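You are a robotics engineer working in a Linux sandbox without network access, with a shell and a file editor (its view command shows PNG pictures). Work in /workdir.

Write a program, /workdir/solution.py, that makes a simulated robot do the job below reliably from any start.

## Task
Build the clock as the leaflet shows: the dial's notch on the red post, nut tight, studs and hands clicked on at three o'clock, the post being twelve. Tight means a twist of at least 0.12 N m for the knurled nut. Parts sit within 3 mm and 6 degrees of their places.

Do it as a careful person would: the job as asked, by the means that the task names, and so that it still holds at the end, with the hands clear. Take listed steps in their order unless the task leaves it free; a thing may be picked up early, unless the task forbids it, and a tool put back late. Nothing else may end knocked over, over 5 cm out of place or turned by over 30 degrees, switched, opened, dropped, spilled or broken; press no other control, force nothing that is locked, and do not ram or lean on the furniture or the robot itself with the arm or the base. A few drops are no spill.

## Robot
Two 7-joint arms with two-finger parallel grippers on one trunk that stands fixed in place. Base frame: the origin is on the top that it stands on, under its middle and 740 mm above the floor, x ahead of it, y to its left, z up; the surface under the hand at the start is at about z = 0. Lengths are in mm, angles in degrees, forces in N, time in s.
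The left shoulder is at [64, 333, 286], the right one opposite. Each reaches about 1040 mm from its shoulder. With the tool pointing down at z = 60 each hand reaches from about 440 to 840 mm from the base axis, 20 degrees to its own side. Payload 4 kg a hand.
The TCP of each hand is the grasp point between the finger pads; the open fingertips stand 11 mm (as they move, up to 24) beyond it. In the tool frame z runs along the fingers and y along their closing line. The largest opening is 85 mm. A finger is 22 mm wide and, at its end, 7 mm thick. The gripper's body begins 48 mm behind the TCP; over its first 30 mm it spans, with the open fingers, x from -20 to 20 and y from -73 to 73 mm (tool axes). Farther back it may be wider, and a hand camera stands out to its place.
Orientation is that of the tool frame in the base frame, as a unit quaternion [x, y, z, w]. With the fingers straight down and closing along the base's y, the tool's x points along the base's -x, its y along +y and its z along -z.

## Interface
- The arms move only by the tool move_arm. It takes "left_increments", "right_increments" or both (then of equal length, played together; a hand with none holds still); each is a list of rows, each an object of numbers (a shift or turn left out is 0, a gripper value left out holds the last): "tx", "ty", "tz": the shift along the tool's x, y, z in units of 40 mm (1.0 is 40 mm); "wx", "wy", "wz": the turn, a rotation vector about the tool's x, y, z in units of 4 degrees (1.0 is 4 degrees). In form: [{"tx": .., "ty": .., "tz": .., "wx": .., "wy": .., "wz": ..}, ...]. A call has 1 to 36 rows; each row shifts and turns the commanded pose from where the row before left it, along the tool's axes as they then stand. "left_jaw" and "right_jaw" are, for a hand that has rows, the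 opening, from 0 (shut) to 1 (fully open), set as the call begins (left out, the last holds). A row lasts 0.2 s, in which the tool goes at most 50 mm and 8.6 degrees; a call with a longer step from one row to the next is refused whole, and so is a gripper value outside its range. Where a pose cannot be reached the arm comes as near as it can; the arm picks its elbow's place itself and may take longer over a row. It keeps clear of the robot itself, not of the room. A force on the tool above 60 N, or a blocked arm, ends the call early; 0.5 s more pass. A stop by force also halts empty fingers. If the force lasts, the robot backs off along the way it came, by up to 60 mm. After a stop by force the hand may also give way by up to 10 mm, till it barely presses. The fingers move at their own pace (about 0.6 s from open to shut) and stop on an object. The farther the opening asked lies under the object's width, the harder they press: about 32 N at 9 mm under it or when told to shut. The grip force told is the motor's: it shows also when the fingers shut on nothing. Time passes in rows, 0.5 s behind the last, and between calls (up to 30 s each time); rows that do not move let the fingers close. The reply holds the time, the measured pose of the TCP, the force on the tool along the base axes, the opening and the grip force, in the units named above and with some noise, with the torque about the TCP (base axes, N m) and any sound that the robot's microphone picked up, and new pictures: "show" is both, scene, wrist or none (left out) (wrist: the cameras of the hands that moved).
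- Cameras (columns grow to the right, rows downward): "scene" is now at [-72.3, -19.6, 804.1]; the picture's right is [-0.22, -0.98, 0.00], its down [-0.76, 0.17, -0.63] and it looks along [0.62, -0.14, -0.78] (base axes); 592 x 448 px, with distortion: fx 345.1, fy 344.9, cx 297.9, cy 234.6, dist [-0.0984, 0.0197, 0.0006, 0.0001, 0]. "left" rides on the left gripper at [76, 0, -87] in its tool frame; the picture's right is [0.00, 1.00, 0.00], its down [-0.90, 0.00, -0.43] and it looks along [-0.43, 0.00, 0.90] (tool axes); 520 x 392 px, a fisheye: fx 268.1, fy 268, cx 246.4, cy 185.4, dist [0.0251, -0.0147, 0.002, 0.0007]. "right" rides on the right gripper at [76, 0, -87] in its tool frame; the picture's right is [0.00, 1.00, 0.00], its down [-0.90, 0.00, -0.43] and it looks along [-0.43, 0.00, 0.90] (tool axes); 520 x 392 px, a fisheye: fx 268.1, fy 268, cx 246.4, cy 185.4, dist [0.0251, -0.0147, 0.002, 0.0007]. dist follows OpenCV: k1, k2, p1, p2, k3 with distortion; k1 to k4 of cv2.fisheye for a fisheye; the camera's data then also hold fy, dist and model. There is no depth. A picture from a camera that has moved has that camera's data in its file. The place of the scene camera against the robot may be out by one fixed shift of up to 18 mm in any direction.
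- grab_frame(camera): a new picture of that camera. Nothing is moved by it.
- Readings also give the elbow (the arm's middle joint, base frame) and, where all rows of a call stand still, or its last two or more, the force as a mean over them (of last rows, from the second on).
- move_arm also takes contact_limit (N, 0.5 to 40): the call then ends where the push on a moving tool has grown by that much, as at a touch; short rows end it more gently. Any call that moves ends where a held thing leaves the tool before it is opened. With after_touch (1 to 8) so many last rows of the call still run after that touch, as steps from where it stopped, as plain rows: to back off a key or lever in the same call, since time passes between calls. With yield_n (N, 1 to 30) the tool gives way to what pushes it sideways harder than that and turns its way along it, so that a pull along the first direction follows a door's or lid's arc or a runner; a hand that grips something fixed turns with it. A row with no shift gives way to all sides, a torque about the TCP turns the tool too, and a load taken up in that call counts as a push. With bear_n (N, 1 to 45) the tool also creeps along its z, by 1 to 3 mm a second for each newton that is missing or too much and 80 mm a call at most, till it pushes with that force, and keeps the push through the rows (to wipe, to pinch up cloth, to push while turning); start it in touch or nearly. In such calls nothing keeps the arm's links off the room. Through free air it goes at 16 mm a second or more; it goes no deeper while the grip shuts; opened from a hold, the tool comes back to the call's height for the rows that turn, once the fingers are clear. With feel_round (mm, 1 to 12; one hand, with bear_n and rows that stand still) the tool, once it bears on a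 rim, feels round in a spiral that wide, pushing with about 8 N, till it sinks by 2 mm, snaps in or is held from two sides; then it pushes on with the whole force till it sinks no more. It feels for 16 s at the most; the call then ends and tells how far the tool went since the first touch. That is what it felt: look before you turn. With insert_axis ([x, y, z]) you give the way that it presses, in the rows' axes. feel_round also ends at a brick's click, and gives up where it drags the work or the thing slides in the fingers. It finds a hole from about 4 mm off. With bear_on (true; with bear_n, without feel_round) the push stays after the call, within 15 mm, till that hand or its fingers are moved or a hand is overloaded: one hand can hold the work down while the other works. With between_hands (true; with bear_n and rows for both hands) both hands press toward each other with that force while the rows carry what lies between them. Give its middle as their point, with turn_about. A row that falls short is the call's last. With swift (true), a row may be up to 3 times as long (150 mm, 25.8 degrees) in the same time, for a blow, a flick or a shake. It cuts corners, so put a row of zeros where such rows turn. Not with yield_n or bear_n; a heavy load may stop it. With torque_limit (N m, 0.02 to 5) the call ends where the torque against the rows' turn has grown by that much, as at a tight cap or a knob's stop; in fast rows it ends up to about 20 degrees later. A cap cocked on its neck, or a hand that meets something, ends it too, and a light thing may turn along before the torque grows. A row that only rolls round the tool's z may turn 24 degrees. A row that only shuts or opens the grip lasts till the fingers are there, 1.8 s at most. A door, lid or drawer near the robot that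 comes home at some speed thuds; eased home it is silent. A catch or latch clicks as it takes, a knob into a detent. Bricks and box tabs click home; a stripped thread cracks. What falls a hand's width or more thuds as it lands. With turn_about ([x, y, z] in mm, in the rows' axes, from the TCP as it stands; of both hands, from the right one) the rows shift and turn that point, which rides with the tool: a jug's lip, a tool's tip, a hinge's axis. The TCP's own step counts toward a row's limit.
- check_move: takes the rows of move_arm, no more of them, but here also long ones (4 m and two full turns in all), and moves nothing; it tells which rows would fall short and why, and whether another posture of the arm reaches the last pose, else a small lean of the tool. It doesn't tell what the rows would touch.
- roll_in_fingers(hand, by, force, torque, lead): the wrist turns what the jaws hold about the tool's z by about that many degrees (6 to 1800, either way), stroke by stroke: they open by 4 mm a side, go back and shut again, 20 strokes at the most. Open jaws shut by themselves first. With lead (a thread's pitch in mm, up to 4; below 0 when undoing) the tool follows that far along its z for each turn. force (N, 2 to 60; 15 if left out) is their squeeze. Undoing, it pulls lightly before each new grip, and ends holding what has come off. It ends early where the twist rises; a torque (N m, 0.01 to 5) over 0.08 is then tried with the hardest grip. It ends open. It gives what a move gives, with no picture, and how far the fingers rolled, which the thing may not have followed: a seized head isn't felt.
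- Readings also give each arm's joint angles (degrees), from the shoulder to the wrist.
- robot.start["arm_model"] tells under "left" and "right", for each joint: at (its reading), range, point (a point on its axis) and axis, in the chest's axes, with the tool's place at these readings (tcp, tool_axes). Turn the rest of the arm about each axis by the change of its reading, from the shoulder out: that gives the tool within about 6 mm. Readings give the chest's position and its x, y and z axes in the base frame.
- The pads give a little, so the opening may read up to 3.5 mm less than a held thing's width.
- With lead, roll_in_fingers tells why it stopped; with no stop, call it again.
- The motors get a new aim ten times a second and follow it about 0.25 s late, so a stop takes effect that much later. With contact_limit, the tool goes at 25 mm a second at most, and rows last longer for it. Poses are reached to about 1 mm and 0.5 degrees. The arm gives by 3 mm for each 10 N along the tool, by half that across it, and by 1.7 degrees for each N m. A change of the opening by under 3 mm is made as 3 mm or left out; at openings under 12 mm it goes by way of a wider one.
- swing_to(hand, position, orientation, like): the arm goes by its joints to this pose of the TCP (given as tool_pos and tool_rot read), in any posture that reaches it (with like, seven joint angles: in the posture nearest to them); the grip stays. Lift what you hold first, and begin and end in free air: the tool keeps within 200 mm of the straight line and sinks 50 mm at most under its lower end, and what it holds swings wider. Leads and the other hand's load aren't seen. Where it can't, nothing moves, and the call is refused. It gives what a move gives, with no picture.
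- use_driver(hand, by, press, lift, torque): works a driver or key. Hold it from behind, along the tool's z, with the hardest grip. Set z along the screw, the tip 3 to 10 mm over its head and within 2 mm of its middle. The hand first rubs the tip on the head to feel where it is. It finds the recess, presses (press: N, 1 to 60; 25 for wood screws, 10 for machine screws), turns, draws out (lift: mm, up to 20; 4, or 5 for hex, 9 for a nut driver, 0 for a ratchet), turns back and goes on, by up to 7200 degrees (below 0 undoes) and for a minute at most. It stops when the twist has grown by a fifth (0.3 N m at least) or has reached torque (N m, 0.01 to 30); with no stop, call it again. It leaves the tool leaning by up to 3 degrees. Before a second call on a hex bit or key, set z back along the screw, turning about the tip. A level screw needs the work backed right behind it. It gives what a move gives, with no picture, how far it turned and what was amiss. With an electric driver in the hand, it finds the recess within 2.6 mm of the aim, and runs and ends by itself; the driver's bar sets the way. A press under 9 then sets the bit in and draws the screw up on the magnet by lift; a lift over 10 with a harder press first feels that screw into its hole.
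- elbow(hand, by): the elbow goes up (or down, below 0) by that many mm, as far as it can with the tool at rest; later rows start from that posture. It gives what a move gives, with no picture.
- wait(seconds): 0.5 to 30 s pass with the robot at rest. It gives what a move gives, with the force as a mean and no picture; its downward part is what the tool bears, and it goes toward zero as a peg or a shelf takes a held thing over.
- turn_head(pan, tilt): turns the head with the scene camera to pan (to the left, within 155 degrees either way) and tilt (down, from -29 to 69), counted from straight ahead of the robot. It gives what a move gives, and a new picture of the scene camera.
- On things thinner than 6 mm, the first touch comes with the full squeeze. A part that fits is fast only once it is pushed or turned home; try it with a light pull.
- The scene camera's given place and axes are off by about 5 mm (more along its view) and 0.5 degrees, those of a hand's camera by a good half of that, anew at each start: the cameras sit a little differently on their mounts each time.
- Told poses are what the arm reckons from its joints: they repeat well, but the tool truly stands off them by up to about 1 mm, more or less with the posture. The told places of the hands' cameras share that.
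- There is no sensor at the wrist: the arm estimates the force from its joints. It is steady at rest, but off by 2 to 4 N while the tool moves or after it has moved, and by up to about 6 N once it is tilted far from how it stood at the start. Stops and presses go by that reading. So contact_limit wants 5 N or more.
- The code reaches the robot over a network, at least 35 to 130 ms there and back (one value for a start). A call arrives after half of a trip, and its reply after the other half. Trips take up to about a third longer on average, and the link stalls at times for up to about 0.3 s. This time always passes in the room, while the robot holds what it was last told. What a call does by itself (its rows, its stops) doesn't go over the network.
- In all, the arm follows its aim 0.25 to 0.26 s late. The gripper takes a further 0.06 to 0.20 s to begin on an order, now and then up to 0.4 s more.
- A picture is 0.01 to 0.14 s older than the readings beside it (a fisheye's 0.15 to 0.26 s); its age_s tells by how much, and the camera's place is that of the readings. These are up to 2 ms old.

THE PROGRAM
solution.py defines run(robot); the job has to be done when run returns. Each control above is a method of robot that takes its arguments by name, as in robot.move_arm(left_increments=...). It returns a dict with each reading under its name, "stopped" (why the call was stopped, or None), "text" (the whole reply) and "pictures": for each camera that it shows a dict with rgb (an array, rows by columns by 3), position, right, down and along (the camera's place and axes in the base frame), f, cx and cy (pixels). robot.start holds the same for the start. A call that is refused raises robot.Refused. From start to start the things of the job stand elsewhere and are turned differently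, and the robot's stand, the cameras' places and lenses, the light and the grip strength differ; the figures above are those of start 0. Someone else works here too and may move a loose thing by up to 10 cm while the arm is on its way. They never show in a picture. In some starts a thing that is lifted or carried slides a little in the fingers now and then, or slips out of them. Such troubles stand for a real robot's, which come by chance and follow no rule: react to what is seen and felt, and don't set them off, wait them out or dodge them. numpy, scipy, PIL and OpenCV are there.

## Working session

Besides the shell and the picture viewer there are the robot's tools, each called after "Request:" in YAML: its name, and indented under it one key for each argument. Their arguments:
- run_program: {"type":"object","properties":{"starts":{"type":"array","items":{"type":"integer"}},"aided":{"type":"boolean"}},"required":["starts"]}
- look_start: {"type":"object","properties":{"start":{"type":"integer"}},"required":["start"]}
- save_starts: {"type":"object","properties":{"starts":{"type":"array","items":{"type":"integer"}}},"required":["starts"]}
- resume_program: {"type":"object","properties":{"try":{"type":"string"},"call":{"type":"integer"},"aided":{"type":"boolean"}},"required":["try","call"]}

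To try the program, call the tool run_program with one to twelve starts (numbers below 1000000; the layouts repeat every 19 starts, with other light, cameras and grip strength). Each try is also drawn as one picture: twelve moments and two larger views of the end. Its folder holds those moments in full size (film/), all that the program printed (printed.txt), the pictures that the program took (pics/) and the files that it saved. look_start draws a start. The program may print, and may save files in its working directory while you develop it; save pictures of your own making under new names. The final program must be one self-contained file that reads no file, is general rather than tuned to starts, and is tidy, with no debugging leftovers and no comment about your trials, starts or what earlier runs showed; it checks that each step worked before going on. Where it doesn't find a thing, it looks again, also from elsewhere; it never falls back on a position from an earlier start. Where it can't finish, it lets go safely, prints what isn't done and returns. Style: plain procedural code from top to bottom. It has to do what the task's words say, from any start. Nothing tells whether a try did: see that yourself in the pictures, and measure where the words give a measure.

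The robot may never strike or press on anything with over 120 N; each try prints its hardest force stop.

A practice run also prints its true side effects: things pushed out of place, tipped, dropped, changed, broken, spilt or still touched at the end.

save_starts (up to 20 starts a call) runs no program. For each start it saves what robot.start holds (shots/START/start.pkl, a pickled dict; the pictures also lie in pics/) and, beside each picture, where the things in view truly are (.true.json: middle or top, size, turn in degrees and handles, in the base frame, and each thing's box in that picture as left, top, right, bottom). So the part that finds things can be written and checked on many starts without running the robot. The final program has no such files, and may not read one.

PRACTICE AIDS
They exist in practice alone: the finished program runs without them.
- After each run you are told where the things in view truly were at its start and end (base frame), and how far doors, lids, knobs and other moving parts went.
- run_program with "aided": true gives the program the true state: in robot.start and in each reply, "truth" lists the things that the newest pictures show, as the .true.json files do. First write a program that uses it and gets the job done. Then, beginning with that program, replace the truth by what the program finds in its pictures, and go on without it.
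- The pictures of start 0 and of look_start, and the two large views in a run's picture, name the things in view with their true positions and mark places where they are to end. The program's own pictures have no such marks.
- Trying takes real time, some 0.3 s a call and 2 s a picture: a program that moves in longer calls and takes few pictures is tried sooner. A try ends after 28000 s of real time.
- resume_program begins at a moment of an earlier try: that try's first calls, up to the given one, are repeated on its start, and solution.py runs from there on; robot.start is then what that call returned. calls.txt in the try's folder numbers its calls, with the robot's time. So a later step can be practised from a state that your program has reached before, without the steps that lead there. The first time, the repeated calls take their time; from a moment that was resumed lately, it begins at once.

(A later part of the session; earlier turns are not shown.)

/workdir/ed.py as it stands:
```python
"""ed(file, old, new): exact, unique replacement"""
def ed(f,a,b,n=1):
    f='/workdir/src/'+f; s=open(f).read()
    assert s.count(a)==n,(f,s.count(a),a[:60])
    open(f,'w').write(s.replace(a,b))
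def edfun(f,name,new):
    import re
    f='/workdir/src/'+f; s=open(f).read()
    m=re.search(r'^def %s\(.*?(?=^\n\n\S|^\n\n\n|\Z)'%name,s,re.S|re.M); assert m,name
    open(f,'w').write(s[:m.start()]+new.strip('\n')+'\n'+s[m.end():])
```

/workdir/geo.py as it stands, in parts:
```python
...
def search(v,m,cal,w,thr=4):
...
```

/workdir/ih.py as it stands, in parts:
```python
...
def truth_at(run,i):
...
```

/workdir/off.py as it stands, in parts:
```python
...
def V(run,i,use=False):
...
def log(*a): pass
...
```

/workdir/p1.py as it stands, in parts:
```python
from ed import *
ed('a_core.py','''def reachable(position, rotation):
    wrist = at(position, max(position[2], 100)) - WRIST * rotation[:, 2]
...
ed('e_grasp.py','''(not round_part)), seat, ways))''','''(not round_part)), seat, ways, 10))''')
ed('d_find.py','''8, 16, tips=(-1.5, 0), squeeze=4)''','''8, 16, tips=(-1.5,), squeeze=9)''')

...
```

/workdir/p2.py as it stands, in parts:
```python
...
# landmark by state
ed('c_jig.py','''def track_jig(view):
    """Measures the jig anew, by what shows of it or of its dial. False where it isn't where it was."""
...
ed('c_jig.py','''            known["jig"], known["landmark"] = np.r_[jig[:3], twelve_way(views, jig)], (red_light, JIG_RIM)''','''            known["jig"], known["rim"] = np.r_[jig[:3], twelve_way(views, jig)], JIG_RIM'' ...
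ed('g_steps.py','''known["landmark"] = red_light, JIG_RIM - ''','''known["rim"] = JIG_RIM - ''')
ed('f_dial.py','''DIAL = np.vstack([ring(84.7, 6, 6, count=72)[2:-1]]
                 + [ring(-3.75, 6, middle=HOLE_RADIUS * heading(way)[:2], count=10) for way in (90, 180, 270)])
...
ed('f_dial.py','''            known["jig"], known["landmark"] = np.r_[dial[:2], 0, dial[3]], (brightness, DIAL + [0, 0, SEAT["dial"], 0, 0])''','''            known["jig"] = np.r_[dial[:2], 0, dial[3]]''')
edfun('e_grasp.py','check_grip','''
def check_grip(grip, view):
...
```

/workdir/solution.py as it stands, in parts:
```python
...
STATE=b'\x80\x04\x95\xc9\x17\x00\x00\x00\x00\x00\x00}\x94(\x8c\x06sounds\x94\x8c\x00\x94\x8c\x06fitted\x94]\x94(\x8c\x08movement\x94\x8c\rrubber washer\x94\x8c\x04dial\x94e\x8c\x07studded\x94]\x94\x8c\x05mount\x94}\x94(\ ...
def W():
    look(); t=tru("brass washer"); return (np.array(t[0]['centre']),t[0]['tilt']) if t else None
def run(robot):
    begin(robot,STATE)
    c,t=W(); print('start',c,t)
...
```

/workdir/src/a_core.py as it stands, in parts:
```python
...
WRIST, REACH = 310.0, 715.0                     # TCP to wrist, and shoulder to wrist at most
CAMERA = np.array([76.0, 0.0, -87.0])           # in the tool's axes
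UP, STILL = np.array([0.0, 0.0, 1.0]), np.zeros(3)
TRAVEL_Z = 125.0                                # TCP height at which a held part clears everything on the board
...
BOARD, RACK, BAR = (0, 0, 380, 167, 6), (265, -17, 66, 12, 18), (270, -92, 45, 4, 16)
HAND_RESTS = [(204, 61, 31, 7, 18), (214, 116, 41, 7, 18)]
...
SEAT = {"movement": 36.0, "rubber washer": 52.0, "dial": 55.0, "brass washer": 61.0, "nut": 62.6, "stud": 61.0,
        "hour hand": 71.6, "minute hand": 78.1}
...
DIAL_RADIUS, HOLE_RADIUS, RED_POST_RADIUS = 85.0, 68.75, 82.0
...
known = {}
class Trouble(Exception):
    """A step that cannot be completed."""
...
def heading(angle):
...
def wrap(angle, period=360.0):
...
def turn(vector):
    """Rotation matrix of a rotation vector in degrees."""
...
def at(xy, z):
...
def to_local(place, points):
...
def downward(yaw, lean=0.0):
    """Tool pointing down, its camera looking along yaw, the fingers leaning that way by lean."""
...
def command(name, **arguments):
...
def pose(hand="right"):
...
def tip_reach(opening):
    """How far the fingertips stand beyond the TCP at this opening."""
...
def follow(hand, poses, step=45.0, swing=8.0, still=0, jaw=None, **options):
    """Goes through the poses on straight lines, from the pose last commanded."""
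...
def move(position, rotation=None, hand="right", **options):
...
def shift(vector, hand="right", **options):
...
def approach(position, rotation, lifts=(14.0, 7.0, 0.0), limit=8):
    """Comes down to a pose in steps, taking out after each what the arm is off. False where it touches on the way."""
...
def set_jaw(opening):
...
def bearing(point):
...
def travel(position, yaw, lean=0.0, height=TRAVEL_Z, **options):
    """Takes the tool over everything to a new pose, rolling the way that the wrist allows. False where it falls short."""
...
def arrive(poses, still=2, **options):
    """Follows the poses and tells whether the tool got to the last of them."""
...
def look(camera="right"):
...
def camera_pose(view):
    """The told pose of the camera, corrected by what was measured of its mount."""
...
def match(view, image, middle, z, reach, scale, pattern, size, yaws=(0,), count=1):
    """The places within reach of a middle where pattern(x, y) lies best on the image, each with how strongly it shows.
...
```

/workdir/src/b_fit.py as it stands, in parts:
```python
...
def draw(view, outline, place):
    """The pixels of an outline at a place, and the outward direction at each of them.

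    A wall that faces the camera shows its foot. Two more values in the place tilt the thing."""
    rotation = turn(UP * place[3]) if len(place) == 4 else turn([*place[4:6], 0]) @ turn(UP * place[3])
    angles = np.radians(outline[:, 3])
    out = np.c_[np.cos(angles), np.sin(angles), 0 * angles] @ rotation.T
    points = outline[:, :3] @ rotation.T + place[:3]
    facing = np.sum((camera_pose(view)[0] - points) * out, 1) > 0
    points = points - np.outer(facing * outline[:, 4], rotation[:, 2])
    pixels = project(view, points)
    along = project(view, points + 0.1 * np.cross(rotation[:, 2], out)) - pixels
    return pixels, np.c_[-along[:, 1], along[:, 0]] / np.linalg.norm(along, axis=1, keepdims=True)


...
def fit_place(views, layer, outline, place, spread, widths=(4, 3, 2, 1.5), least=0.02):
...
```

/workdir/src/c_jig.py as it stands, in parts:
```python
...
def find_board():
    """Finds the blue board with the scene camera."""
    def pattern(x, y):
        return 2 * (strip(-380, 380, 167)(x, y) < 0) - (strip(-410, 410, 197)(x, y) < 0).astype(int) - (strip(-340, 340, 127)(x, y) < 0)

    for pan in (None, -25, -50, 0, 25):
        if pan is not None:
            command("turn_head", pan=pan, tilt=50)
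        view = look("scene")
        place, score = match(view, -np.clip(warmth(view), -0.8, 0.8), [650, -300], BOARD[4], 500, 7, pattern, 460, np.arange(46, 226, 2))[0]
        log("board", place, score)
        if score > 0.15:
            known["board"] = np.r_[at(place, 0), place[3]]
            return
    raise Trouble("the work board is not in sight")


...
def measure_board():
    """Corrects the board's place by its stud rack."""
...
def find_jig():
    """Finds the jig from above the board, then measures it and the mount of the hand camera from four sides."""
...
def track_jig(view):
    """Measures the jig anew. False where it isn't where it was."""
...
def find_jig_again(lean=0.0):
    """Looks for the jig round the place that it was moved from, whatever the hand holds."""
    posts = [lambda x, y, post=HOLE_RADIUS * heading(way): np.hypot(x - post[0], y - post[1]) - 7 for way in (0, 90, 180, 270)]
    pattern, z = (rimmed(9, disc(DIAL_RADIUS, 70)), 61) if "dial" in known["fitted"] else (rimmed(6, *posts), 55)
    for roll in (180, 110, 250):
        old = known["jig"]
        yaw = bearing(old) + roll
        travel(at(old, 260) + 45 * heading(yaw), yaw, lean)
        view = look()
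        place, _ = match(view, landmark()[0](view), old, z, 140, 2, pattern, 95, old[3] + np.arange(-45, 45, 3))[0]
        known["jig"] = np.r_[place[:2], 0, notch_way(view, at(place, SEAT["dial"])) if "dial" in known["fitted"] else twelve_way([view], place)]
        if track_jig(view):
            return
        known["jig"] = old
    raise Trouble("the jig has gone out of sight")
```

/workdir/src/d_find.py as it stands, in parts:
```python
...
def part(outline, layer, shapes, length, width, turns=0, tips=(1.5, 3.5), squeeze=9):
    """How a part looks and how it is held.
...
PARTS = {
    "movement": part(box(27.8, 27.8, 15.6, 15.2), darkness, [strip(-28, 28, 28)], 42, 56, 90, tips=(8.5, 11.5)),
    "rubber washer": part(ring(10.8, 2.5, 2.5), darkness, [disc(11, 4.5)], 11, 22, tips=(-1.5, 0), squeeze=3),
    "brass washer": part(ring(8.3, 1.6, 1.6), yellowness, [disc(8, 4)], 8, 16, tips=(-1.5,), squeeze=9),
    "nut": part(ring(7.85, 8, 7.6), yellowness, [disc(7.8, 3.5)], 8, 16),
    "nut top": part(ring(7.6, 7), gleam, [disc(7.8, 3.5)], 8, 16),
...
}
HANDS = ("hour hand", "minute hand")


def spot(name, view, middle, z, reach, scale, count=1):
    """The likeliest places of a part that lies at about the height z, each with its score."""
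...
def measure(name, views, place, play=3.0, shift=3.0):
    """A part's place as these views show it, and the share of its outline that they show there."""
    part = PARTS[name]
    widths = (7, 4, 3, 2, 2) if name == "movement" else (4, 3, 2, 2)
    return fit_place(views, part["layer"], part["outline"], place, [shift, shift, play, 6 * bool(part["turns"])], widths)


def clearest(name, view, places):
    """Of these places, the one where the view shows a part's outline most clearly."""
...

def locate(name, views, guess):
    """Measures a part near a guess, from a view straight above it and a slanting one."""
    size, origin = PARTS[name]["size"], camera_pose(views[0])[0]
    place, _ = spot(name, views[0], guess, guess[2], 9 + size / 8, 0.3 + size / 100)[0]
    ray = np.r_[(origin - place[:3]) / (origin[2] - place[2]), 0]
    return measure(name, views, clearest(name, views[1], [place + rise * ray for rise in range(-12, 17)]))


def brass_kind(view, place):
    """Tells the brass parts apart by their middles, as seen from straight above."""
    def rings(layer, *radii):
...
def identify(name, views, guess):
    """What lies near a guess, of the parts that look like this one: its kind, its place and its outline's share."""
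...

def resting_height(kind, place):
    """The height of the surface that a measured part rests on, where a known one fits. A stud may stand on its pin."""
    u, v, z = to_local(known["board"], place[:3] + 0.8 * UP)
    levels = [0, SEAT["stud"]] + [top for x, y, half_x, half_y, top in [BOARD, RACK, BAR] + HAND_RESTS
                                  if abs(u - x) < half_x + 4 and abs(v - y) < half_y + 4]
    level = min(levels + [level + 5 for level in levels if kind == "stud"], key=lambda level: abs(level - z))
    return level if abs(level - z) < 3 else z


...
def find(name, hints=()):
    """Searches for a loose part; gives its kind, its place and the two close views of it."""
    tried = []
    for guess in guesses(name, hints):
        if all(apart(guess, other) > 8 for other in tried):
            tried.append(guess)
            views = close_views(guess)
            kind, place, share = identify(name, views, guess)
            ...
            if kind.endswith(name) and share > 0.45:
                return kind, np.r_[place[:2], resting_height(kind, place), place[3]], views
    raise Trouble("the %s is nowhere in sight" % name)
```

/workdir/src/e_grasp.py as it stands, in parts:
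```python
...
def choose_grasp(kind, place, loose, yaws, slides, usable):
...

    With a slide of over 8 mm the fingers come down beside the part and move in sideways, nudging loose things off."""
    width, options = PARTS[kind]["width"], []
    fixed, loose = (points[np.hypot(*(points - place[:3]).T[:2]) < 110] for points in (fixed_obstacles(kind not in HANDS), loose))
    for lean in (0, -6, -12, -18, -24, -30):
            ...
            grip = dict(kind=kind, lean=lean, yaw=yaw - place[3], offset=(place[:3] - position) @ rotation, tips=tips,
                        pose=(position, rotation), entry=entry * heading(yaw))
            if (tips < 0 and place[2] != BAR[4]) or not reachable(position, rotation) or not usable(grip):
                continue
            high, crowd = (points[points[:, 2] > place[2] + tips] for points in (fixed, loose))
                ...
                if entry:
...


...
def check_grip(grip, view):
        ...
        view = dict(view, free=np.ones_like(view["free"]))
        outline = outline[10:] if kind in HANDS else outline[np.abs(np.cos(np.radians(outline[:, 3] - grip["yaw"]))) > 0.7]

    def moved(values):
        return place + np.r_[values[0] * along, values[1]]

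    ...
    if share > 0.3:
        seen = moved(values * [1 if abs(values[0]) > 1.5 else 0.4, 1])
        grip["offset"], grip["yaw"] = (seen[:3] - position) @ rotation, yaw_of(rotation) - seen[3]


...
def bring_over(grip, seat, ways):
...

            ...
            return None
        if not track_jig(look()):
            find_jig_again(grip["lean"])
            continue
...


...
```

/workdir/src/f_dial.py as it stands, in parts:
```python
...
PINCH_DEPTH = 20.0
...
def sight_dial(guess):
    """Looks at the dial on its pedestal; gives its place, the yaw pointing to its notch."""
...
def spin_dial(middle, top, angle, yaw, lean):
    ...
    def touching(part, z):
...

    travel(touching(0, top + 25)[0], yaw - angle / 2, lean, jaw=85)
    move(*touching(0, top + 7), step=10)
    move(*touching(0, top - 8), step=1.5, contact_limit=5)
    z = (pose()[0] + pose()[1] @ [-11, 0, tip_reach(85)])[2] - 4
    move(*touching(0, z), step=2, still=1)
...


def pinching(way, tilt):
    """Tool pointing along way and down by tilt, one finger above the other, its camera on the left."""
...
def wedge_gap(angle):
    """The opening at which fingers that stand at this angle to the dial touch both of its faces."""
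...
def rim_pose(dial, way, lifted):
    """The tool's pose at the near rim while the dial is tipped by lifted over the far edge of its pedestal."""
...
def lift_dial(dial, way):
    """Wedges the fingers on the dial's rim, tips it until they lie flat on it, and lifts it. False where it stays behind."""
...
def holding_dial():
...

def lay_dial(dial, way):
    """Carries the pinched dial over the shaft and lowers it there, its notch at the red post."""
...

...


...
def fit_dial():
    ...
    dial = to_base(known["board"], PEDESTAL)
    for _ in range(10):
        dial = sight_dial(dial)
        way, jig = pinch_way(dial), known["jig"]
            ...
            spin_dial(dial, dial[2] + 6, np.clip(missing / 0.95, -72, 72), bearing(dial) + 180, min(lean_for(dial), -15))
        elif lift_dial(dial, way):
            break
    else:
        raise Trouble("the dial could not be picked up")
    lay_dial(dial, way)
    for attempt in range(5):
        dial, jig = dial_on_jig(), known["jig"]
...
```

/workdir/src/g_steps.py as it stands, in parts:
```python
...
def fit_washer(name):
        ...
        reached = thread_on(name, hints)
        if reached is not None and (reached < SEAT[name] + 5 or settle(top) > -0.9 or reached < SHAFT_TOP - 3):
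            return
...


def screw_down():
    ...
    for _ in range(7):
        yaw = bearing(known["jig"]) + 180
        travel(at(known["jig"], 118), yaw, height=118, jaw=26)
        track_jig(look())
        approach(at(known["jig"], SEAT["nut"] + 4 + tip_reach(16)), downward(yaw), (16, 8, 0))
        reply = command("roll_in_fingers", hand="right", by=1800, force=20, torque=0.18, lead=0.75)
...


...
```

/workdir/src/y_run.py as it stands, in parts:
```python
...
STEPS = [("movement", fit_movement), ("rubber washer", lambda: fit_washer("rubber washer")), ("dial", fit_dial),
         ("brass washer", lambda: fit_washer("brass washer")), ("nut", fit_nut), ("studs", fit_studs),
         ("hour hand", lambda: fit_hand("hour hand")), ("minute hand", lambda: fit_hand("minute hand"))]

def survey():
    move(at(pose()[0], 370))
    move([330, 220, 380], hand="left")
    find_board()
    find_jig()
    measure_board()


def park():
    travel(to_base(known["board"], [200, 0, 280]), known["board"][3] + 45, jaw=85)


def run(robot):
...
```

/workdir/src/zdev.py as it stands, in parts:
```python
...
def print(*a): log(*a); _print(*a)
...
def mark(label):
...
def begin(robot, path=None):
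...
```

```bash
cd /workdir && cp -r src src_bak023 && cat > e1.py <<'EOF'
from ed import *
# 1 posture
ed('a_core.py','''CAMERA = np.array''','''POSTURE = [5.0, 20.0, 40.0, 85.0, -12.0, 80.0, -141.0]  # its joint angles with the elbow up and outward
CAMERA = np.array''')
edfun('y_run.py','survey','''
def survey():
    """Moves the left arm out of the way, brings the right one into its working posture and measures the bench."""
    move(at(pose()[0], 370))
    move([330, 220, 380], hand="left")
    if np.abs(np.array(known["reply"]["right_joint angles"]) - POSTURE)[:3].max() > 45:
        command("swing_to", hand="right", position=[450, -480, 380], orientation=[0, 1, 0, 0], like=POSTURE)
        known["aim"]["right"] = pose()
    find_board()
    find_jig()
    measure_board()
''')
ed('c_jig.py','if score > 0.15:','if score > 0.13:')
ed('f_dial.py','''    travel(touching(0, top + 25)[0], yaw - angle / 2, lean, jaw=85)
''','''    travel(touching(0, top + 25)[0], yaw - angle / 2, lean, jaw=85)
    if np.linalg.norm(pose()[0] - touching(0, top + 25)[0]) > 12:
        raise Trouble("the dial is out of reach")
''')
# 2 washers
ed('d_find.py','tips=(-1.5, 0), squeeze=3','tips=(-3, 0), squeeze=3')
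ed('d_find.py','tips=(-1.5,), squeeze=9','tips=(-3,)')
# 3 grip check
ed('e_grasp.py','''        outline = outline[10:] if kind in HANDS else outline[np.abs(np.cos(np.radians(outline[:, 3] - grip["yaw"]))) > 0.7]
''','''        outline = outline[10:] if kind in HANDS else outline[np.abs(np.cos(np.radians(outline[:, 3] - grip["yaw"]))) > 0.7]
    if kind == "rubber washer":
        outline = outline * [0.95, 0.95, 1, 1, 1]
''')
ed('e_grasp.py','''        seen = moved(values * [1 if abs(values[0]) > 1.5 else 0.4, 1])
''','''        doubt = {"movement": 0.0, "rubber washer": 2.5, "hour hand": 0.0, "minute hand": 0.0}.get(kind, 1.0)
        seen = moved(values * [np.clip((abs(values[0]) - doubt) / 3, 0.25, 1), 1])
''')
# 5 tilted hands
ed('b_fit.py','''A wall that faces the camera shows its foot. Two more values in the place tilt the thing."""
    rotation = turn(UP * place[3]) if len(place) == 4 else turn([*place[4:6], 0]) @ turn(UP * place[3])''',
'''A wall that faces the camera shows its foot. Two more values in the place tilt the thing about its own x and y."""
    rotation = turn(UP * place[3]) if len(place) == 4 else turn(UP * place[3]) @ turn([*place[4:6], 0])''')
ed('d_find.py','''    return fit_place(views, part["layer"], part["outline"], place, [shift, shift, play, 6 * bool(part["turns"])], widths)
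''','''    spread = [shift, shift, play, 6 * bool(part["turns"]), 0, 3 * play][:len(place)]
    return fit_place(views, part["layer"], part["outline"], place, spread, widths)
''')
edfun('d_find.py','locate','''
def locate(name, views, guess):
    """Measures a part near a guess, from a view straight above it and a slanting one. A hand may lie aslant."""
    size, origin = PARTS[name]["size"], camera_pose(views[0])[0]
    place, _ = spot(name, views[0], guess, guess[2], 9 + size / 8, 0.3 + size / 100)[0]
    ray = np.r_[(origin - place[:3]) / (origin[2] - place[2]), 0, 0, 0]
    starts = [clearest(name, views[1], [np.r_[place, 0, pitch] + rise * ray for rise in range(-12, 17)])
              for pitch in ((0, 8, -8, 18, -18) if name in HANDS else (0,))]
    return max((measure(name, views, start if name in HANDS else start[:4]) for start in starts), key=lambda result: result[1])
''')
edfun('d_find.py','resting_height','''
def resting_place(kind, place):
    """A measured place, put level on the surface under it where a known one fits. A stud may stand on its pin."""
    u, v, z = to_local(known["board"], place[:3] + 0.8 * UP)
    levels = [0, SEAT["stud"]] + [top for x, y, half_x, half_y, top in [BOARD, RACK, BAR] + HAND_RESTS
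                                  if abs(u - x) < half_x + 4 and abs(v - y) < half_y + 4]
    level = min(levels + [level + 5 for level in levels if kind == "stud"], key=lambda level: abs(level - z))
    if kind in HANDS and abs(place[5]) > 2.5:
        return place + [0, 0, 0.5, 0, 0, 0]
    return np.r_[place[:2], level if abs(level - z) < 3 else z, place[3], 0, 0]
''')
ed('d_find.py','''return kind, np.r_[place[:2], resting_height(kind, place), place[3]], views''','''return kind, resting_place(kind, place), views''')
ed('d_find.py','''    raise Trouble("the %s is nowhere in sight" % name)''','''    raise Trouble("the %s is nowhere in sight" % name)
''')
ed('e_grasp.py','''                        pose=(position, rotation), entry=entry * heading(yaw))
''','''                        entry=entry * heading(yaw))
            position, rotation = grip["pose"] = place[:3] + slant @ (position - place[:3]), slant @ rotation
''')
ed('e_grasp.py','''    width, options = PARTS[kind]["width"], []
''','''    width, slant, options = PARTS[kind]["width"], turn(place[5] * heading(place[3] + 90)), []
''')
# 4 dial
edfun('f_dial.py','lay_dial','''
def return_dial(dial, way):
    """Lets the pinched dial down on its pedestal again."""
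    position, rotation = rim_pose(dial, way, 20)
    arrive([(at(pose()[0], max(pose()[0][2], TRAVEL_Z)), pose()[1]), (position + 60 * UP, rotation)], step=20, swing=4)
    approach(position, rotation, (12, 0), limit=5)
    set_jaw(12)
    follow("right", [rim_pose(dial, way, lifted) for lifted in np.linspace(18, 0, 10)], step=10, jaw=wedge_gap(40) + 8)
    position, rotation = known["aim"]["right"]
    arrive([(position - 40 * rotation[:, 2], rotation), (at(position - 40 * rotation[:, 2], 150), rotation)], step=10)
    arrive([(at(dial, 170) - 120 * heading(way), downward(way - 90))], jaw=85)


def lay_dial(dial, way):
    """Carries the pinched dial over the shaft and lowers it there, its notch at the red post.

    False where its hole misses the shaft; it is then still held."""
    def carrying(middle, z, way, tilt):
        return at(middle, z) - pinching(way, tilt) @ [0, -3, DIAL_RADIUS - PINCH_DEPTH + tip_reach(6)], pinching(way, tilt)

    jig = known["jig"] + known.pop("spoil", 0)  # log(
    final = way + wrap(jig[3] - dial[3])
    arrive([carrying(dial, TRAVEL_Z, way, 20), carrying(jig, TRAVEL_Z, final, 8)], step=20, swing=4)
    if holding_dial():
        approach(*carrying(jig, 65, final, 8), (33, 27, 22, 0), limit=5)
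    log("  dial lowered to", (pose()[0] - carrying(jig, 0, final, 8)[0]))
    if holding_dial() and (pose()[0] - carrying(jig, 0, final, 8)[0])[2] > 80.5:
        return False
    set_jaw(18)
    shift(-35 * heading(final), step=3, contact_limit=10)
    arrive([(known["aim"]["right"][0] + 80 * UP, known["aim"]["right"][1])])
    arrive([(at(jig, 190) - 60 * heading(final), downward(final - 90))], jaw=85)
    return True
''')
ed('f_dial.py','''    for _ in range(10):
        dial = sight_dial(dial)''','''    for _ in range(20):
        dial = sight_dial(dial)''')
ed('f_dial.py','''        elif lift_dial(dial, way):
            break
    else:
        raise Trouble("the dial could not be picked up")
    lay_dial(dial, way)
''','''        elif sight_jig() and lift_dial(dial, way):
            if lay_dial(dial, way):
                break
            return_dial(dial, way)
    else:
        raise Trouble("the dial could not be brought onto the shaft")
''')
ed('c_jig.py','''    raise Trouble("the jig has gone out of sight")
''','''    raise Trouble("the jig has gone out of sight")


def sight_jig():
    """Goes over the jig and measures it. False where it had been moved."""
    for attempt in range(3):
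        travel(at(known["jig"], 120), bearing(known["jig"]) + 180, height=120, jaw=26)
        if track_jig(look()):
            return attempt == 0
        find_jig_again()
    raise Trouble("the jig doesn't stay in its place")
''')
ed('g_steps.py','''        yaw = bearing(known["jig"]) + 180
        travel(at(known["jig"], 118), yaw, height=118, jaw=26)
        track_jig(look())
        approach(at(known["jig"], SEAT["nut"] + 4 + tip_reach(16)), downward(yaw), (16, 8, 0))''','''        sight_jig()
        approach(at(known["jig"], SEAT["nut"] + 4 + tip_reach(16)), known["aim"]["right"][1], (16, 8, 0))''')
ed('g_steps.py','''        track_jig(look())
        rest = press_home''','''        sight_jig()
        rest = press_home''')
ed('g_steps.py','reached < SEAT[name] + 5 or','reached < SEAT[name] + 6 or')
EOF
python e1.py && python build.py full.py && grep -n "resting_height\|place\[5\]" src/*.py; cat off.py; sed -n 1,60p ih.py
```

```text
src/d_find.py:109:    if kind in HANDS and abs(place[5]) > 2.5:
src/e_grasp.py:45:    width, slant, options = PARTS[kind]["width"], turn(place[5] * heading(place[3] + 90)), []
"""offline helpers: load the program's source and saved views"""
import pickle,glob,sys,cv2,numpy as np,time
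np.set_printoptions(linewidth=200,suppress=True,precision=2)
for _f in sorted(glob.glob('/workdir/src/[a-y]_*.py')): exec(compile(open(_f).read(),_f,'exec'))
from mont import mont
known['mount']={c:np.zeros(6) for c in ('left','right','scene')}
def R(run): return run if '/' in run else glob.glob(f'/workdir/runs/{run}')[0]
def V(run,i,use=False):
    v=pickle.load(open(f'{R(run)}/v{i:03d}.pkl','rb'))
    v["image"]=cv2.GaussianBlur(np.asarray(v["rgb"],np.float32),(0,0),0.6); v["free"]=np.ones(v["image"].shape[:2],np.uint8)
    if use:
        known.update(v['known'])
        if isinstance(known.get('landmark',[0])[0],str): known['landmark']=globals()[known['landmark'][0]],known['landmark'][1]
    if v['camera']!='scene': mask_gripper(v)
    return v
def TR(run):
    T={}
    for t in pickle.load(open(R(run)+'/truth.pkl','rb')).values(): T.setdefault(t['name'],[]).append(t)
    return T
def over(v,pix,sc=4,half=None,mid=None,mask=False):
    pix=np.concatenate(pix) if isinstance(pix,list) else pix
    im=v['rgb'][:,:,::-1].copy()
    if mask: im[v['free']==0]=im[v['free']==0]//2+np.array([40,0,0],np.uint8)
    mid=(pix.min(0)+pix.max(0))/2 if mid is None else np.array(mid,float)
    half=int((pix.max(0)-pix.min(0)).max()/2+8) if half is None else half
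    o=np.round(mid).astype(int)-half
    im=cv2.warpAffine(im,np.array([[sc,0,-o[0]*sc],[0,sc,-o[1]*sc]],float),(int(2*half*sc),int(2*half*sc)),flags=cv2.INTER_CUBIC)
    for u in (pix-o)*sc: cv2.circle(im,(int(round(u[0])),int(round(u[1]))),1,(0,255,0),-1)
    return im
RUNS=['006_start1','006_start12']+['007_start%d'%s for s in (4,7,13,14,15,18)]
def log(*a): pass
known['fitted']=[]
def true_offset(p): return np.zeros(3)
from off import *
import re
def truth_at(run,i):
    for l in open(f'runs/{run}/truth.txt'):
        if l.startswith(f'pic {i}:'):
            return [(m.group(1).strip(),np.array(eval(m.group(2))),float(m.group(3)),float(m.group(4))) for m in re.finditer(r'([a-z ]+) (\[.*?\]) y(\S+) t([0-9.-]+)',l.split(':',1)[1])]
def cases(runs):
    for run in runs:
        txt=open(f'runs/{run}/log.txt').read(); grip=None
        for l in txt.split('\n'):
            if l.startswith('  found'): kind=re.match(r'  found ([a-z -]+) \[',l).group(1)
            if l.startswith('  grasp'): grip=eval(l[8:l.rindex('}')+1]); grip['kind']=kind
            m=re.search(r"pic (\d+) right \['bring_over'",l)
            if m: yield run,int(m.group(1)),dict(grip)
NAME={'movement':'clock movement','nut':'knurled nut','stud':'hour stud'}
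def variants(kind,v,place):
    pos,rot=v['tool']; along=np.r_[heading(yaw_of(rot)),0]; part=PARTS[kind]; out=[]
    turns=np.arange(-12,13,2) if kind in HANDS else [0]
    st=clearest(kind,v,[place+s*along+[0,0,0,a] for s in np.arange(-7,7.1,.5) for a in turns]); out.append(measure(kind,[v],st,0.0))
    w=dict(v,free=np.ones_like(v['free']))
    ol=part['outline']; c=np.abs(np.cos(np.radians(ol[:,3]+place[3]-yaw_of(rot))))
    for lim in (0.45,0.7):
        o=ol[c>lim] if not part['turns'] else (ol[10:] if kind in HANDS else ol)
        img=part['layer'](w)
        st=max([place+s*along+[0,0,0,a] for s in np.arange(-7,7.1,.5) for a in turns],key=lambda p:contrast(w,img,o,p))
        val,sh=fit([w],part['layer'],lambda view,x:draw(view,o,st+x[0]*along+[0,0,0,x[1]]),[0,0],[3,6*bool(part['turns'])],(3,2,2))
        out.append((st+val[0]*along+[0,0,0,val[1]],sh))
    return out
if __name__=='__main__':
    res={}
    for run,i,g in cases(sys.argv[1:]):
        v=V(run,i,True); pos,rot=v['tool']; kind=g['kind']
        place=np.r_[pos+rot@np.array(g['offset']),yaw_of(rot)-(g['yaw'] if PARTS[kind]['turns'] else 0)]
        T=[t for t in truth_at(run,i) if t[0]==NAME.get(kind,kind)]
        if not T: continue
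        t=min(T,key=lambda t:np.linalg.norm(t[1]-place[:3])); c=t[1].copy()
        if kind in HANDS: c=c-heading(place[3])*(14.5 if kind=='hour hand' else 24)
        tx=(c-place[:3])@heading(yaw_of(rot))
        r=[tx]
        for p,sh in variants(kind,v,place): r+=[(p-place)[:3]@heading(yaw_of(rot)),sh]+([p[3]-place[3]] if kind in HANDS else [])
        if kind in HANDS: r+=[wrap(t[2]-place[3],90)]
        res.setdefault(kind,[]).append(r)
    for k,r in res.items():
        r=np.array(r); print(k,len(r))
        if k in HANDS or k=='stud': print(r)
        else: print('  true',r[:,0],'\n',*[(r[:,j],r[:,j+1].min().round(2),'\n') for j in (1,3,5)])
```

```bash
cd /workdir && cat > h1.py <<'EOF'
from ih import *
for run in sys.argv[1:]:
    L=open(f'runs/{run}/log.txt').read().split('\n'); pics=[]
    for l in L:
        m=re.search(r"pic (\d+) right \['close_views'",l)
        if m: pics.append(int(m.group(1)))
        m=re.match(r"  found (hour|minute) hand \[(.*)\] (\S+)",l)
        if m and float(m.group(3))>0.3:
            name=m.group(1)+' hand'; g=np.array(m.group(2).split(),float)
            vs=[V(run,i,True) for i in pics[-2:]]
            t0=time.time(); kind,p,sh=identify(name,vs,g[:4]); dt=time.time()-t0
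            T=[t for t in truth_at(run,pics[-1]) if t[0]==name]
            print(run,kind,p,round(sh,2),'old',g[2],m.group(3)[:4],'true',T[0][1:] if T else None,round(dt,1))
EOF
python h1.py $(ls runs | grep "^023\|^021")
```

```text
021_start0 hour hand [ 427.99 -215.44   15.46  133.96    0.     -1.45] 0.81 old 15.69 0.82 true (array([ 417., -204.,   21.]), 134.0, 0.0) 1.3
021_start0 minute hand [ 388.66 -254.02   15.29  134.21    0.     -1.06] 0.89 old 15.55 0.91 true (array([ 371., -236.,   21.]), 44.0, 0.0) 1.3
021_start1 hour hand [ 452.06 -254.37   15.75  134.72    0.     -1.85] 0.83 old 16.09 0.88 true (array([ 442., -245.,   21.]), 135.0, 0.0) 1.3
021_start1 minute hand [ 413.25 -293.49   15.8   134.76    0.     -0.82] 0.9 old 16.11 0.88 true (array([ 397., -277.,   21.]), 45.0, 0.0) 1.2
021_start12 hour hand [ 487.88 -291.71   17.    134.82    0.     -1.12] 0.94 old 17.23 0.93 true (array([ 478., -280.,   21.]), 135.0, 0.0) 1.2
021_start12 minute hand [ 449.06 -330.54   16.47  134.82    0.     -0.73] 0.93 old 16.75 0.93 true (array([ 432., -312.,   21.]), 45.0, 0.0) 1.2
021_start18 hour hand [ 484.93 -291.61   16.49  134.7     0.     -1.75] 0.78 old 16.72 0.76 true (array([ 478., -280.,   21.]), 135.0, 0.0) 1.2
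021_start18 minute hand [ 446.5  -329.61   17.41  134.86    0.     -0.95] 0.87 old 17.66 0.84 true (array([ 432., -312.,   21.]), 45.0, 0.0) 1.2
021_start7 hour hand [ 550.9  -341.77   16.3   133.93    0.     -1.42] 0.89 old 16.59 0.86 true (array([ 542., -331.,   21.]), 134.0, 0.0) 1.2
021_start7 minute hand [ 511.48 -380.33   16.83  134.05    0.     -1.16] 0.92 old 17.27 0.90 true (array([ 496., -363.,   21.]), 44.0, 0.0) 1.2
023_start40 hour hand [ 435.17 -225.73   15.44  133.99    0.     -1.73] 0.88 old 15.71 0.87 true (array([ 425., -215.,   21.]), 134.0, 0.0) 1.2
023_start40 minute hand [ 395.95 -264.08   16.54  134.24    0.     -1.06] 0.92 old 16.9 0.95 true (array([ 379., -247.,   21.]), 44.0, 0.0) 1.2
023_start42 hour hand [ 486.88 -361.26   17.17  134.95    0.     -1.59] 0.91 old 17.43 0.88 true (array([ 478., -351.,   21.]), 135.0, 0.0) 1.2
023_start42 minute hand [ 448.   -400.11   16.94  135.08    0.     -0.99] 0.91 old 17.3 0.90 true (array([ 432., -383.,   21.]), 45.0, 0.0) 1.2
023_start43 hour hand [ 522.52 -324.92   16.27  134.91    0.     -1.82] 0.91 old 16.69 0.88 true (array([ 513., -315.,   21.]), 135.0, 0.0) 1.2
023_start43 minute hand [ 483.98 -363.7    17.1   134.98    0.     -1.49] 0.88 old 17.7 0.85 true (array([ 468., -348.,   21.]), 45.0, 0.0) 1.2
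023_start44 hour hand [ 480.71 -274.05   16.9   135.12    0.     -1.61] 0.9 old 17.19 0.91 true (array([ 471., -264.,   21.]), 136.0, 0.0) 1.2
023_start44 minute hand [ 442.82 -313.49   16.83  135.26    0.     -0.96] 0.92 old 17.14 0.92 true (array([ 425., -297.,   21.]), 45.0, 0.0) 1.2
023_start46 hour hand [ 522.46 -324.98   15.    134.83    0.     -1.97] 0.82 old 15.31 0.84 true (array([ 513., -315.,   21.]), 135.0, 0.0) 1.2
023_start46 minute hand [ 483.79 -363.52   16.15  134.98    0.     -1.3 ] 0.85 old 16.66 0.87 true (array([ 468., -347.,   21.]), 45.0, 0.0) 1.2
023_start51 hour hand [ 452.27 -254.89   16.81  134.93    0.     -1.64] 0.87 old 17.11 0.85 true (array([ 442., -245.,   21.]), 135.0, 0.0) 1.2
023_start51 minute hand [ 413.8  -293.86   16.76  134.86    0.     -1.52] 0.92 old 17.4 0.90 true (array([ 397., -277.,   21.]), 45.0, 0.0) 1.2
023_start51 minute hand [ 415.17 -294.05   19.68  141.88    0.      2.61] 0.88 old 18.36 0.85 true (array([ 396., -279.,   23.]), 52.0, 5.0) 1.2
023_start51 minute hand [ 614.03 -362.54   56.11  223.95    0.    -17.02] 0.55 old 67.45 0.40 true (array([ 597., -378.,   75.]), 134.0, 21.0) 1.2
023_start52 hour hand [ 523.37 -325.81   17.34  134.88    0.     -1.11] 0.88 old 17.51 0.92 true (array([ 513., -315.,   21.]), 135.0, 0.0) 1.2
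023_start52 minute hand [ 484.51 -364.75   16.93  135.03    0.     -0.73] 0.86 old 17.17 0.87 true (array([ 467., -348.,   21.]), 45.0, 0.0) 1.2
023_start54 hour hand [ 486.46 -361.08   16.82  134.99    0.     -1.8 ] 0.91 old 17.31 0.93 true (array([ 478., -351.,   21.]), 135.0, 0.0) 1.2
023_start54 hour hand [ 647.8  -468.63   70.89  133.82    0.     -2.54] 0.78 old 71.46 0.75 true (array([ 639., -458.,   76.]), 134.0, 0.0) 1.2
023_start54 minute hand [ 448.37 -400.23   16.83  134.56    0.     -2.5 ] 0.88 old 17.91 0.85 true (array([ 432., -383.,   21.]), 45.0, 0.0) 1.2
```

```bash
cd /workdir && cat > e2.py <<'EOF'
from ed import *
ed('d_find.py','''    if kind in HANDS and abs(place[5]) > 2.5:
        return place + [0, 0, 0.5, 0, 0, 0]
''','''    if kind in HANDS and abs(place[5] + HAND_BIAS[5]) > 2.5:
        return place + HAND_BIAS
''')
ed('d_find.py','''HANDS = ("hour hand", "minute hand")
''','''HANDS = ("hour hand", "minute hand")
HAND_BIAS = np.array([0, 0, 1.4, 0, 0, 1.4])    # a hand's hub looks lower than it is, and its tip higher
''')
EOF
python e2.py; cat > x2.py <<'EOF'
def run(robot):
    begin(robot,STATE)
    import traceback
    try:
        survey(); mark('survey')
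        for name, step in STEPS[:4]:
            if name=='dial': known['spoil']=np.array([5.,2,0,0])
            step(); known["fitted"].append(name); mark(name.replace(' ','_'))
        print('all done')
    except Trouble as trouble:
        print("Stopped:", trouble, known['fitted'])
    except Exception:
        print(traceback.format_exc()[-900:])
    park()
EOF
python build.py x2.py
```

```text
(no output)
```

Request:
run_program:
  starts: [49,53,47,48]
  aided: true

```text
start 49: the program ran to its end; ended at 101 s after 63 calls; force stops 0; side effects: none; picture: runs/025_start49/film.png
truly, at the start (base frame, mm): clock jig middle [666.0, -414.0, 38.0], turned 135.0 degrees; clock movement middle [790.0, -312.0, 30.0], turned 176.0 degrees; rubber washer middle [581.0, -155.0, 17.0], turned 135.0 degrees; poured dial middle [828.0, -570.0, 39.0], turned 100.0 degrees; brass washer middle [546.0, -119.0, 17.0], turned 135.0 degrees; knurled nut middle [562.0, -262.0, 10.0], turned -60.0 degrees; hour stud middle [533.0, -269.0, 13.0], turned -50.0 degrees; hour stud middle [503.0, -237.0, 13.0], turned -11.0 degrees; hour stud middle [520.0, -125.0, 13.0], turned 20.0 degrees; hour stud middle [456.0, -209.0, 13.0], turned -128.0 degrees; hour hand middle [500.0, -291.0, 21.0], turned 135.0 degrees; minute hand middle [454.0, -323.0, 21.0], turned 45.0 degrees; leaflet middle [502.0, -636.0, 133.0], turned 130.0 degrees
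truly, at the end (base frame, mm): clock jig middle [666.0, -414.0, 38.0], turned 135.0 degrees; clock movement middle [670.0, -409.0, 64.0], turned 44.0 degrees; rubber washer middle [581.0, -155.0, 17.0], turned 135.0 degrees; poured dial middle [828.0, -570.0, 39.0], turned 100.0 degrees; brass washer middle [546.0, -119.0, 17.0], turned 135.0 degrees; knurled nut middle [562.0, -262.0, 10.0], turned -60.0 degrees; hour stud middle [533.0, -269.0, 13.0], turned -50.0 degrees; hour stud middle [503.0, -237.0, 13.0], turned -11.0 degrees; hour stud middle [520.0, -125.0, 13.0], turned 20.0 degrees; hour stud middle [456.0, -209.0, 13.0], turned -128.0 degrees; hour hand middle [500.0, -291.0, 21.0], turned 135.0 degrees; minute hand middle [454.0, -323.0, 21.0], turned 45.0 degrees; clock work board middle [687.0, -394.0, 18.0], turned 135.0 degrees; leaflet middle [502.0, -636.0, 133.0], turned 130.0 degrees
Stopped: the movement is nowhere in sight []

start 53: the program ran to its end; ended at 234 s after 149 calls; force stops 0; side effects: none; picture: runs/025_start53/film.png
truly, at the start (base frame, mm): clock jig middle [550.0, -377.0, 38.0], turned 44.0 degrees; clock movement middle [600.0, -150.0, 30.0], turned 116.0 degrees; rubber washer middle [522.0, -108.0, 17.0], turned 135.0 degrees; poured dial middle [773.0, -521.0, 39.0], turned 100.0 degrees; brass washer middle [486.0, -72.0, 17.0], turned 135.0 degrees; knurled nut middle [491.0, -259.0, 10.0], turned 66.0 degrees; hour stud middle [520.0, -166.0, 13.0], turned -153.0 degrees; hour stud middle [474.0, -121.0, 13.0], turned 58.0 degrees; hour stud middle [439.0, -167.0, 13.0], turned 31.0 degrees; hour stud middle [460.0, -59.0, 13.0], turned 149.0 degrees; hour hand middle [442.0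, -244.0, 21.0], turned 135.0 degrees; minute hand middle [396.0, -277.0, 21.0], turned 45.0 degrees; leaflet middle [382.0, -505.0, 133.0], turned 132.0 degrees
truly, at the end (base frame, mm): clock jig middle [550.0, -377.0, 38.0], turned 44.0 degrees; clock movement middle [554.0, -380.0, 60.0], turned -136.0 degrees; rubber washer middle [553.0, -380.0, 54.0], turned 6.0 degrees; poured dial middle [554.0, -380.0, 58.0], turned 44.0 degrees; brass washer middle [554.0, -381.0, 62.0], turned 6.0 degrees; knurled nut middle [491.0, -259.0, 10.0], turned 66.0 degrees; hour stud middle [520.0, -166.0, 13.0], turned -153.0 degrees; hour stud middle [474.0, -121.0, 13.0], turned 58.0 degrees; hour stud middle [439.0, -167.0, 13.0], turned 31.0 degrees; hour stud middle [460.0, -59.0, 13.0], turned 149.0 degrees; hour hand middle [442.0, -244.0, 21.0], turned 135.0 degrees; minute hand middle [396.0, -277.0, 21.0], turned 45.0 degrees; clock work board middle [629.0, -346.0, 18.0], turned 135.0 degrees; leaflet middle [382.0, -505.0, 133.0], turned 132.0 degrees
all done

start 47: the program ran to its end; ended at 236 s after 148 calls; force stops 0; side effects: none; picture: runs/025_start47/film.png
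truly, at the start (base frame, mm): clock jig middle [680.0, -437.0, 38.0], turned 135.0 degrees; clock movement middle [705.0, -234.0, 30.0], turned -15.0 degrees; rubber washer middle [592.0, -178.0, 17.0], turned 135.0 degrees; poured dial middle [843.0, -592.0, 39.0], turned 100.0 degrees; brass washer middle [557.0, -143.0, 17.0], turned 135.0 degrees; knurled nut middle [622.0, -337.0, 10.0], turned -9.0 degrees; hour stud middle [557.0, -280.0, 13.0], turned -157.0 degrees; hour stud middle [518.0, -266.0, 13.0], turned -77.0 degrees; hour stud middle [535.0, -186.0, 13.0], turned 73.0 degrees; hour stud middle [467.0, -95.0, 7.0], turned 85.0 degrees; hour hand middle [513.0, -315.0, 21.0], turned 135.0 degrees; minute hand middle [467.0, -347.0, 21.0], turned 45.0 degrees; leaflet middle [496.0, -629.0, 133.0], turned 133.0 degrees
truly, at the end (base frame, mm): clock jig middle [680.0, -437.0, 38.0], turned 135.0 degrees; clock movement middle [684.0, -433.0, 60.0], turned 135.0 degrees; rubber washer middle [683.0, -433.0, 54.0], turned 8.0 degrees; poured dial middle [684.0, -432.0, 58.0], turned 136.0 degrees; brass washer middle [684.0, -433.0, 62.0], turned -5.0 degrees; knurled nut middle [622.0, -337.0, 10.0], turned -9.0 degrees; hour stud middle [557.0, -280.0, 13.0], turned -157.0 degrees; hour stud middle [518.0, -266.0, 13.0], turned -77.0 degrees; hour stud middle [535.0, -186.0, 13.0], turned 73.0 degrees; hour stud middle [467.0, -95.0, 7.0], turned 85.0 degrees; hour hand middle [513.0, -315.0, 21.0], turned 135.0 degrees; minute hand middle [467.0, -347.0, 21.0], turned 45.0 degrees; clock work board middle [700.0, -417.0, 18.0], turned 135.0 degrees; leaflet middle [496.0, -629.0, 133.0], turned 133.0 degrees
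all done

start 48: the program ran to its end; ended at 242 s after 157 calls; force stops 0; side effects: none; picture: runs/025_start48/film.png
truly, at the start (base frame, mm): clock jig middle [604.0, -354.0, 38.0], turned 135.0 degrees; clock movement middle [336.0, -86.0, 30.0], turned 33.0 degrees; rubber washer middle [515.0, -96.0, 17.0], turned 135.0 degrees; poured dial middle [768.0, -508.0, 39.0], turned 100.0 degrees; brass washer middle [480.0, -61.0, 17.0], turned 135.0 degrees; knurled nut middle [520.0, -280.0, 10.0], turned 27.0 degrees; hour stud middle [505.0, -135.0, 13.0], turned -108.0 degrees; hour stud middle [421.0, -164.0, 13.0], turned -153.0 degrees; hour stud middle [497.0, -60.0, 13.0], turned -43.0 degrees; hour stud middle [453.0, -75.0, 13.0], turned 38.0 degrees; hour hand middle [437.0, -233.0, 21.0], turned 135.0 degrees; minute hand middle [391.0, -265.0, 21.0], turned 45.0 degrees; leaflet middle [375.0, -531.0, 133.0], turned 131.0 degrees; clock work board middle [624.0, -334.0, 18.0], turned 135.0 degrees
truly, at the end (base frame, mm): clock jig middle [604.0, -354.0, 38.0], turned 135.0 degrees; clock movement middle [609.0, -350.0, 60.0], turned -135.0 degrees; rubber washer middle [609.0, -349.0, 54.0], turned 24.0 degrees; poured dial middle [609.0, -349.0, 58.0], turned 136.0 degrees; brass washer middle [608.0, -349.0, 62.0], turned -8.0 degrees; knurled nut middle [520.0, -280.0, 10.0], turned 27.0 degrees; hour stud middle [505.0, -135.0, 13.0], turned -108.0 degrees; hour stud middle [421.0, -164.0, 13.0], turned -153.0 degrees; hour stud middle [497.0, -60.0, 13.0], turned -43.0 degrees; hour stud middle [453.0, -75.0, 13.0], turned 38.0 degrees; hour hand middle [437.0, -233.0, 21.0], turned 135.0 degrees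; minute hand middle [391.0, -265.0, 21.0], turned 45.0 degrees; clock work board middle [624.0, -334.0, 18.0], turned 135.0 degrees; leaflet middle [375.0, -531.0, 133.0], turned 131.0 degrees
all done
```

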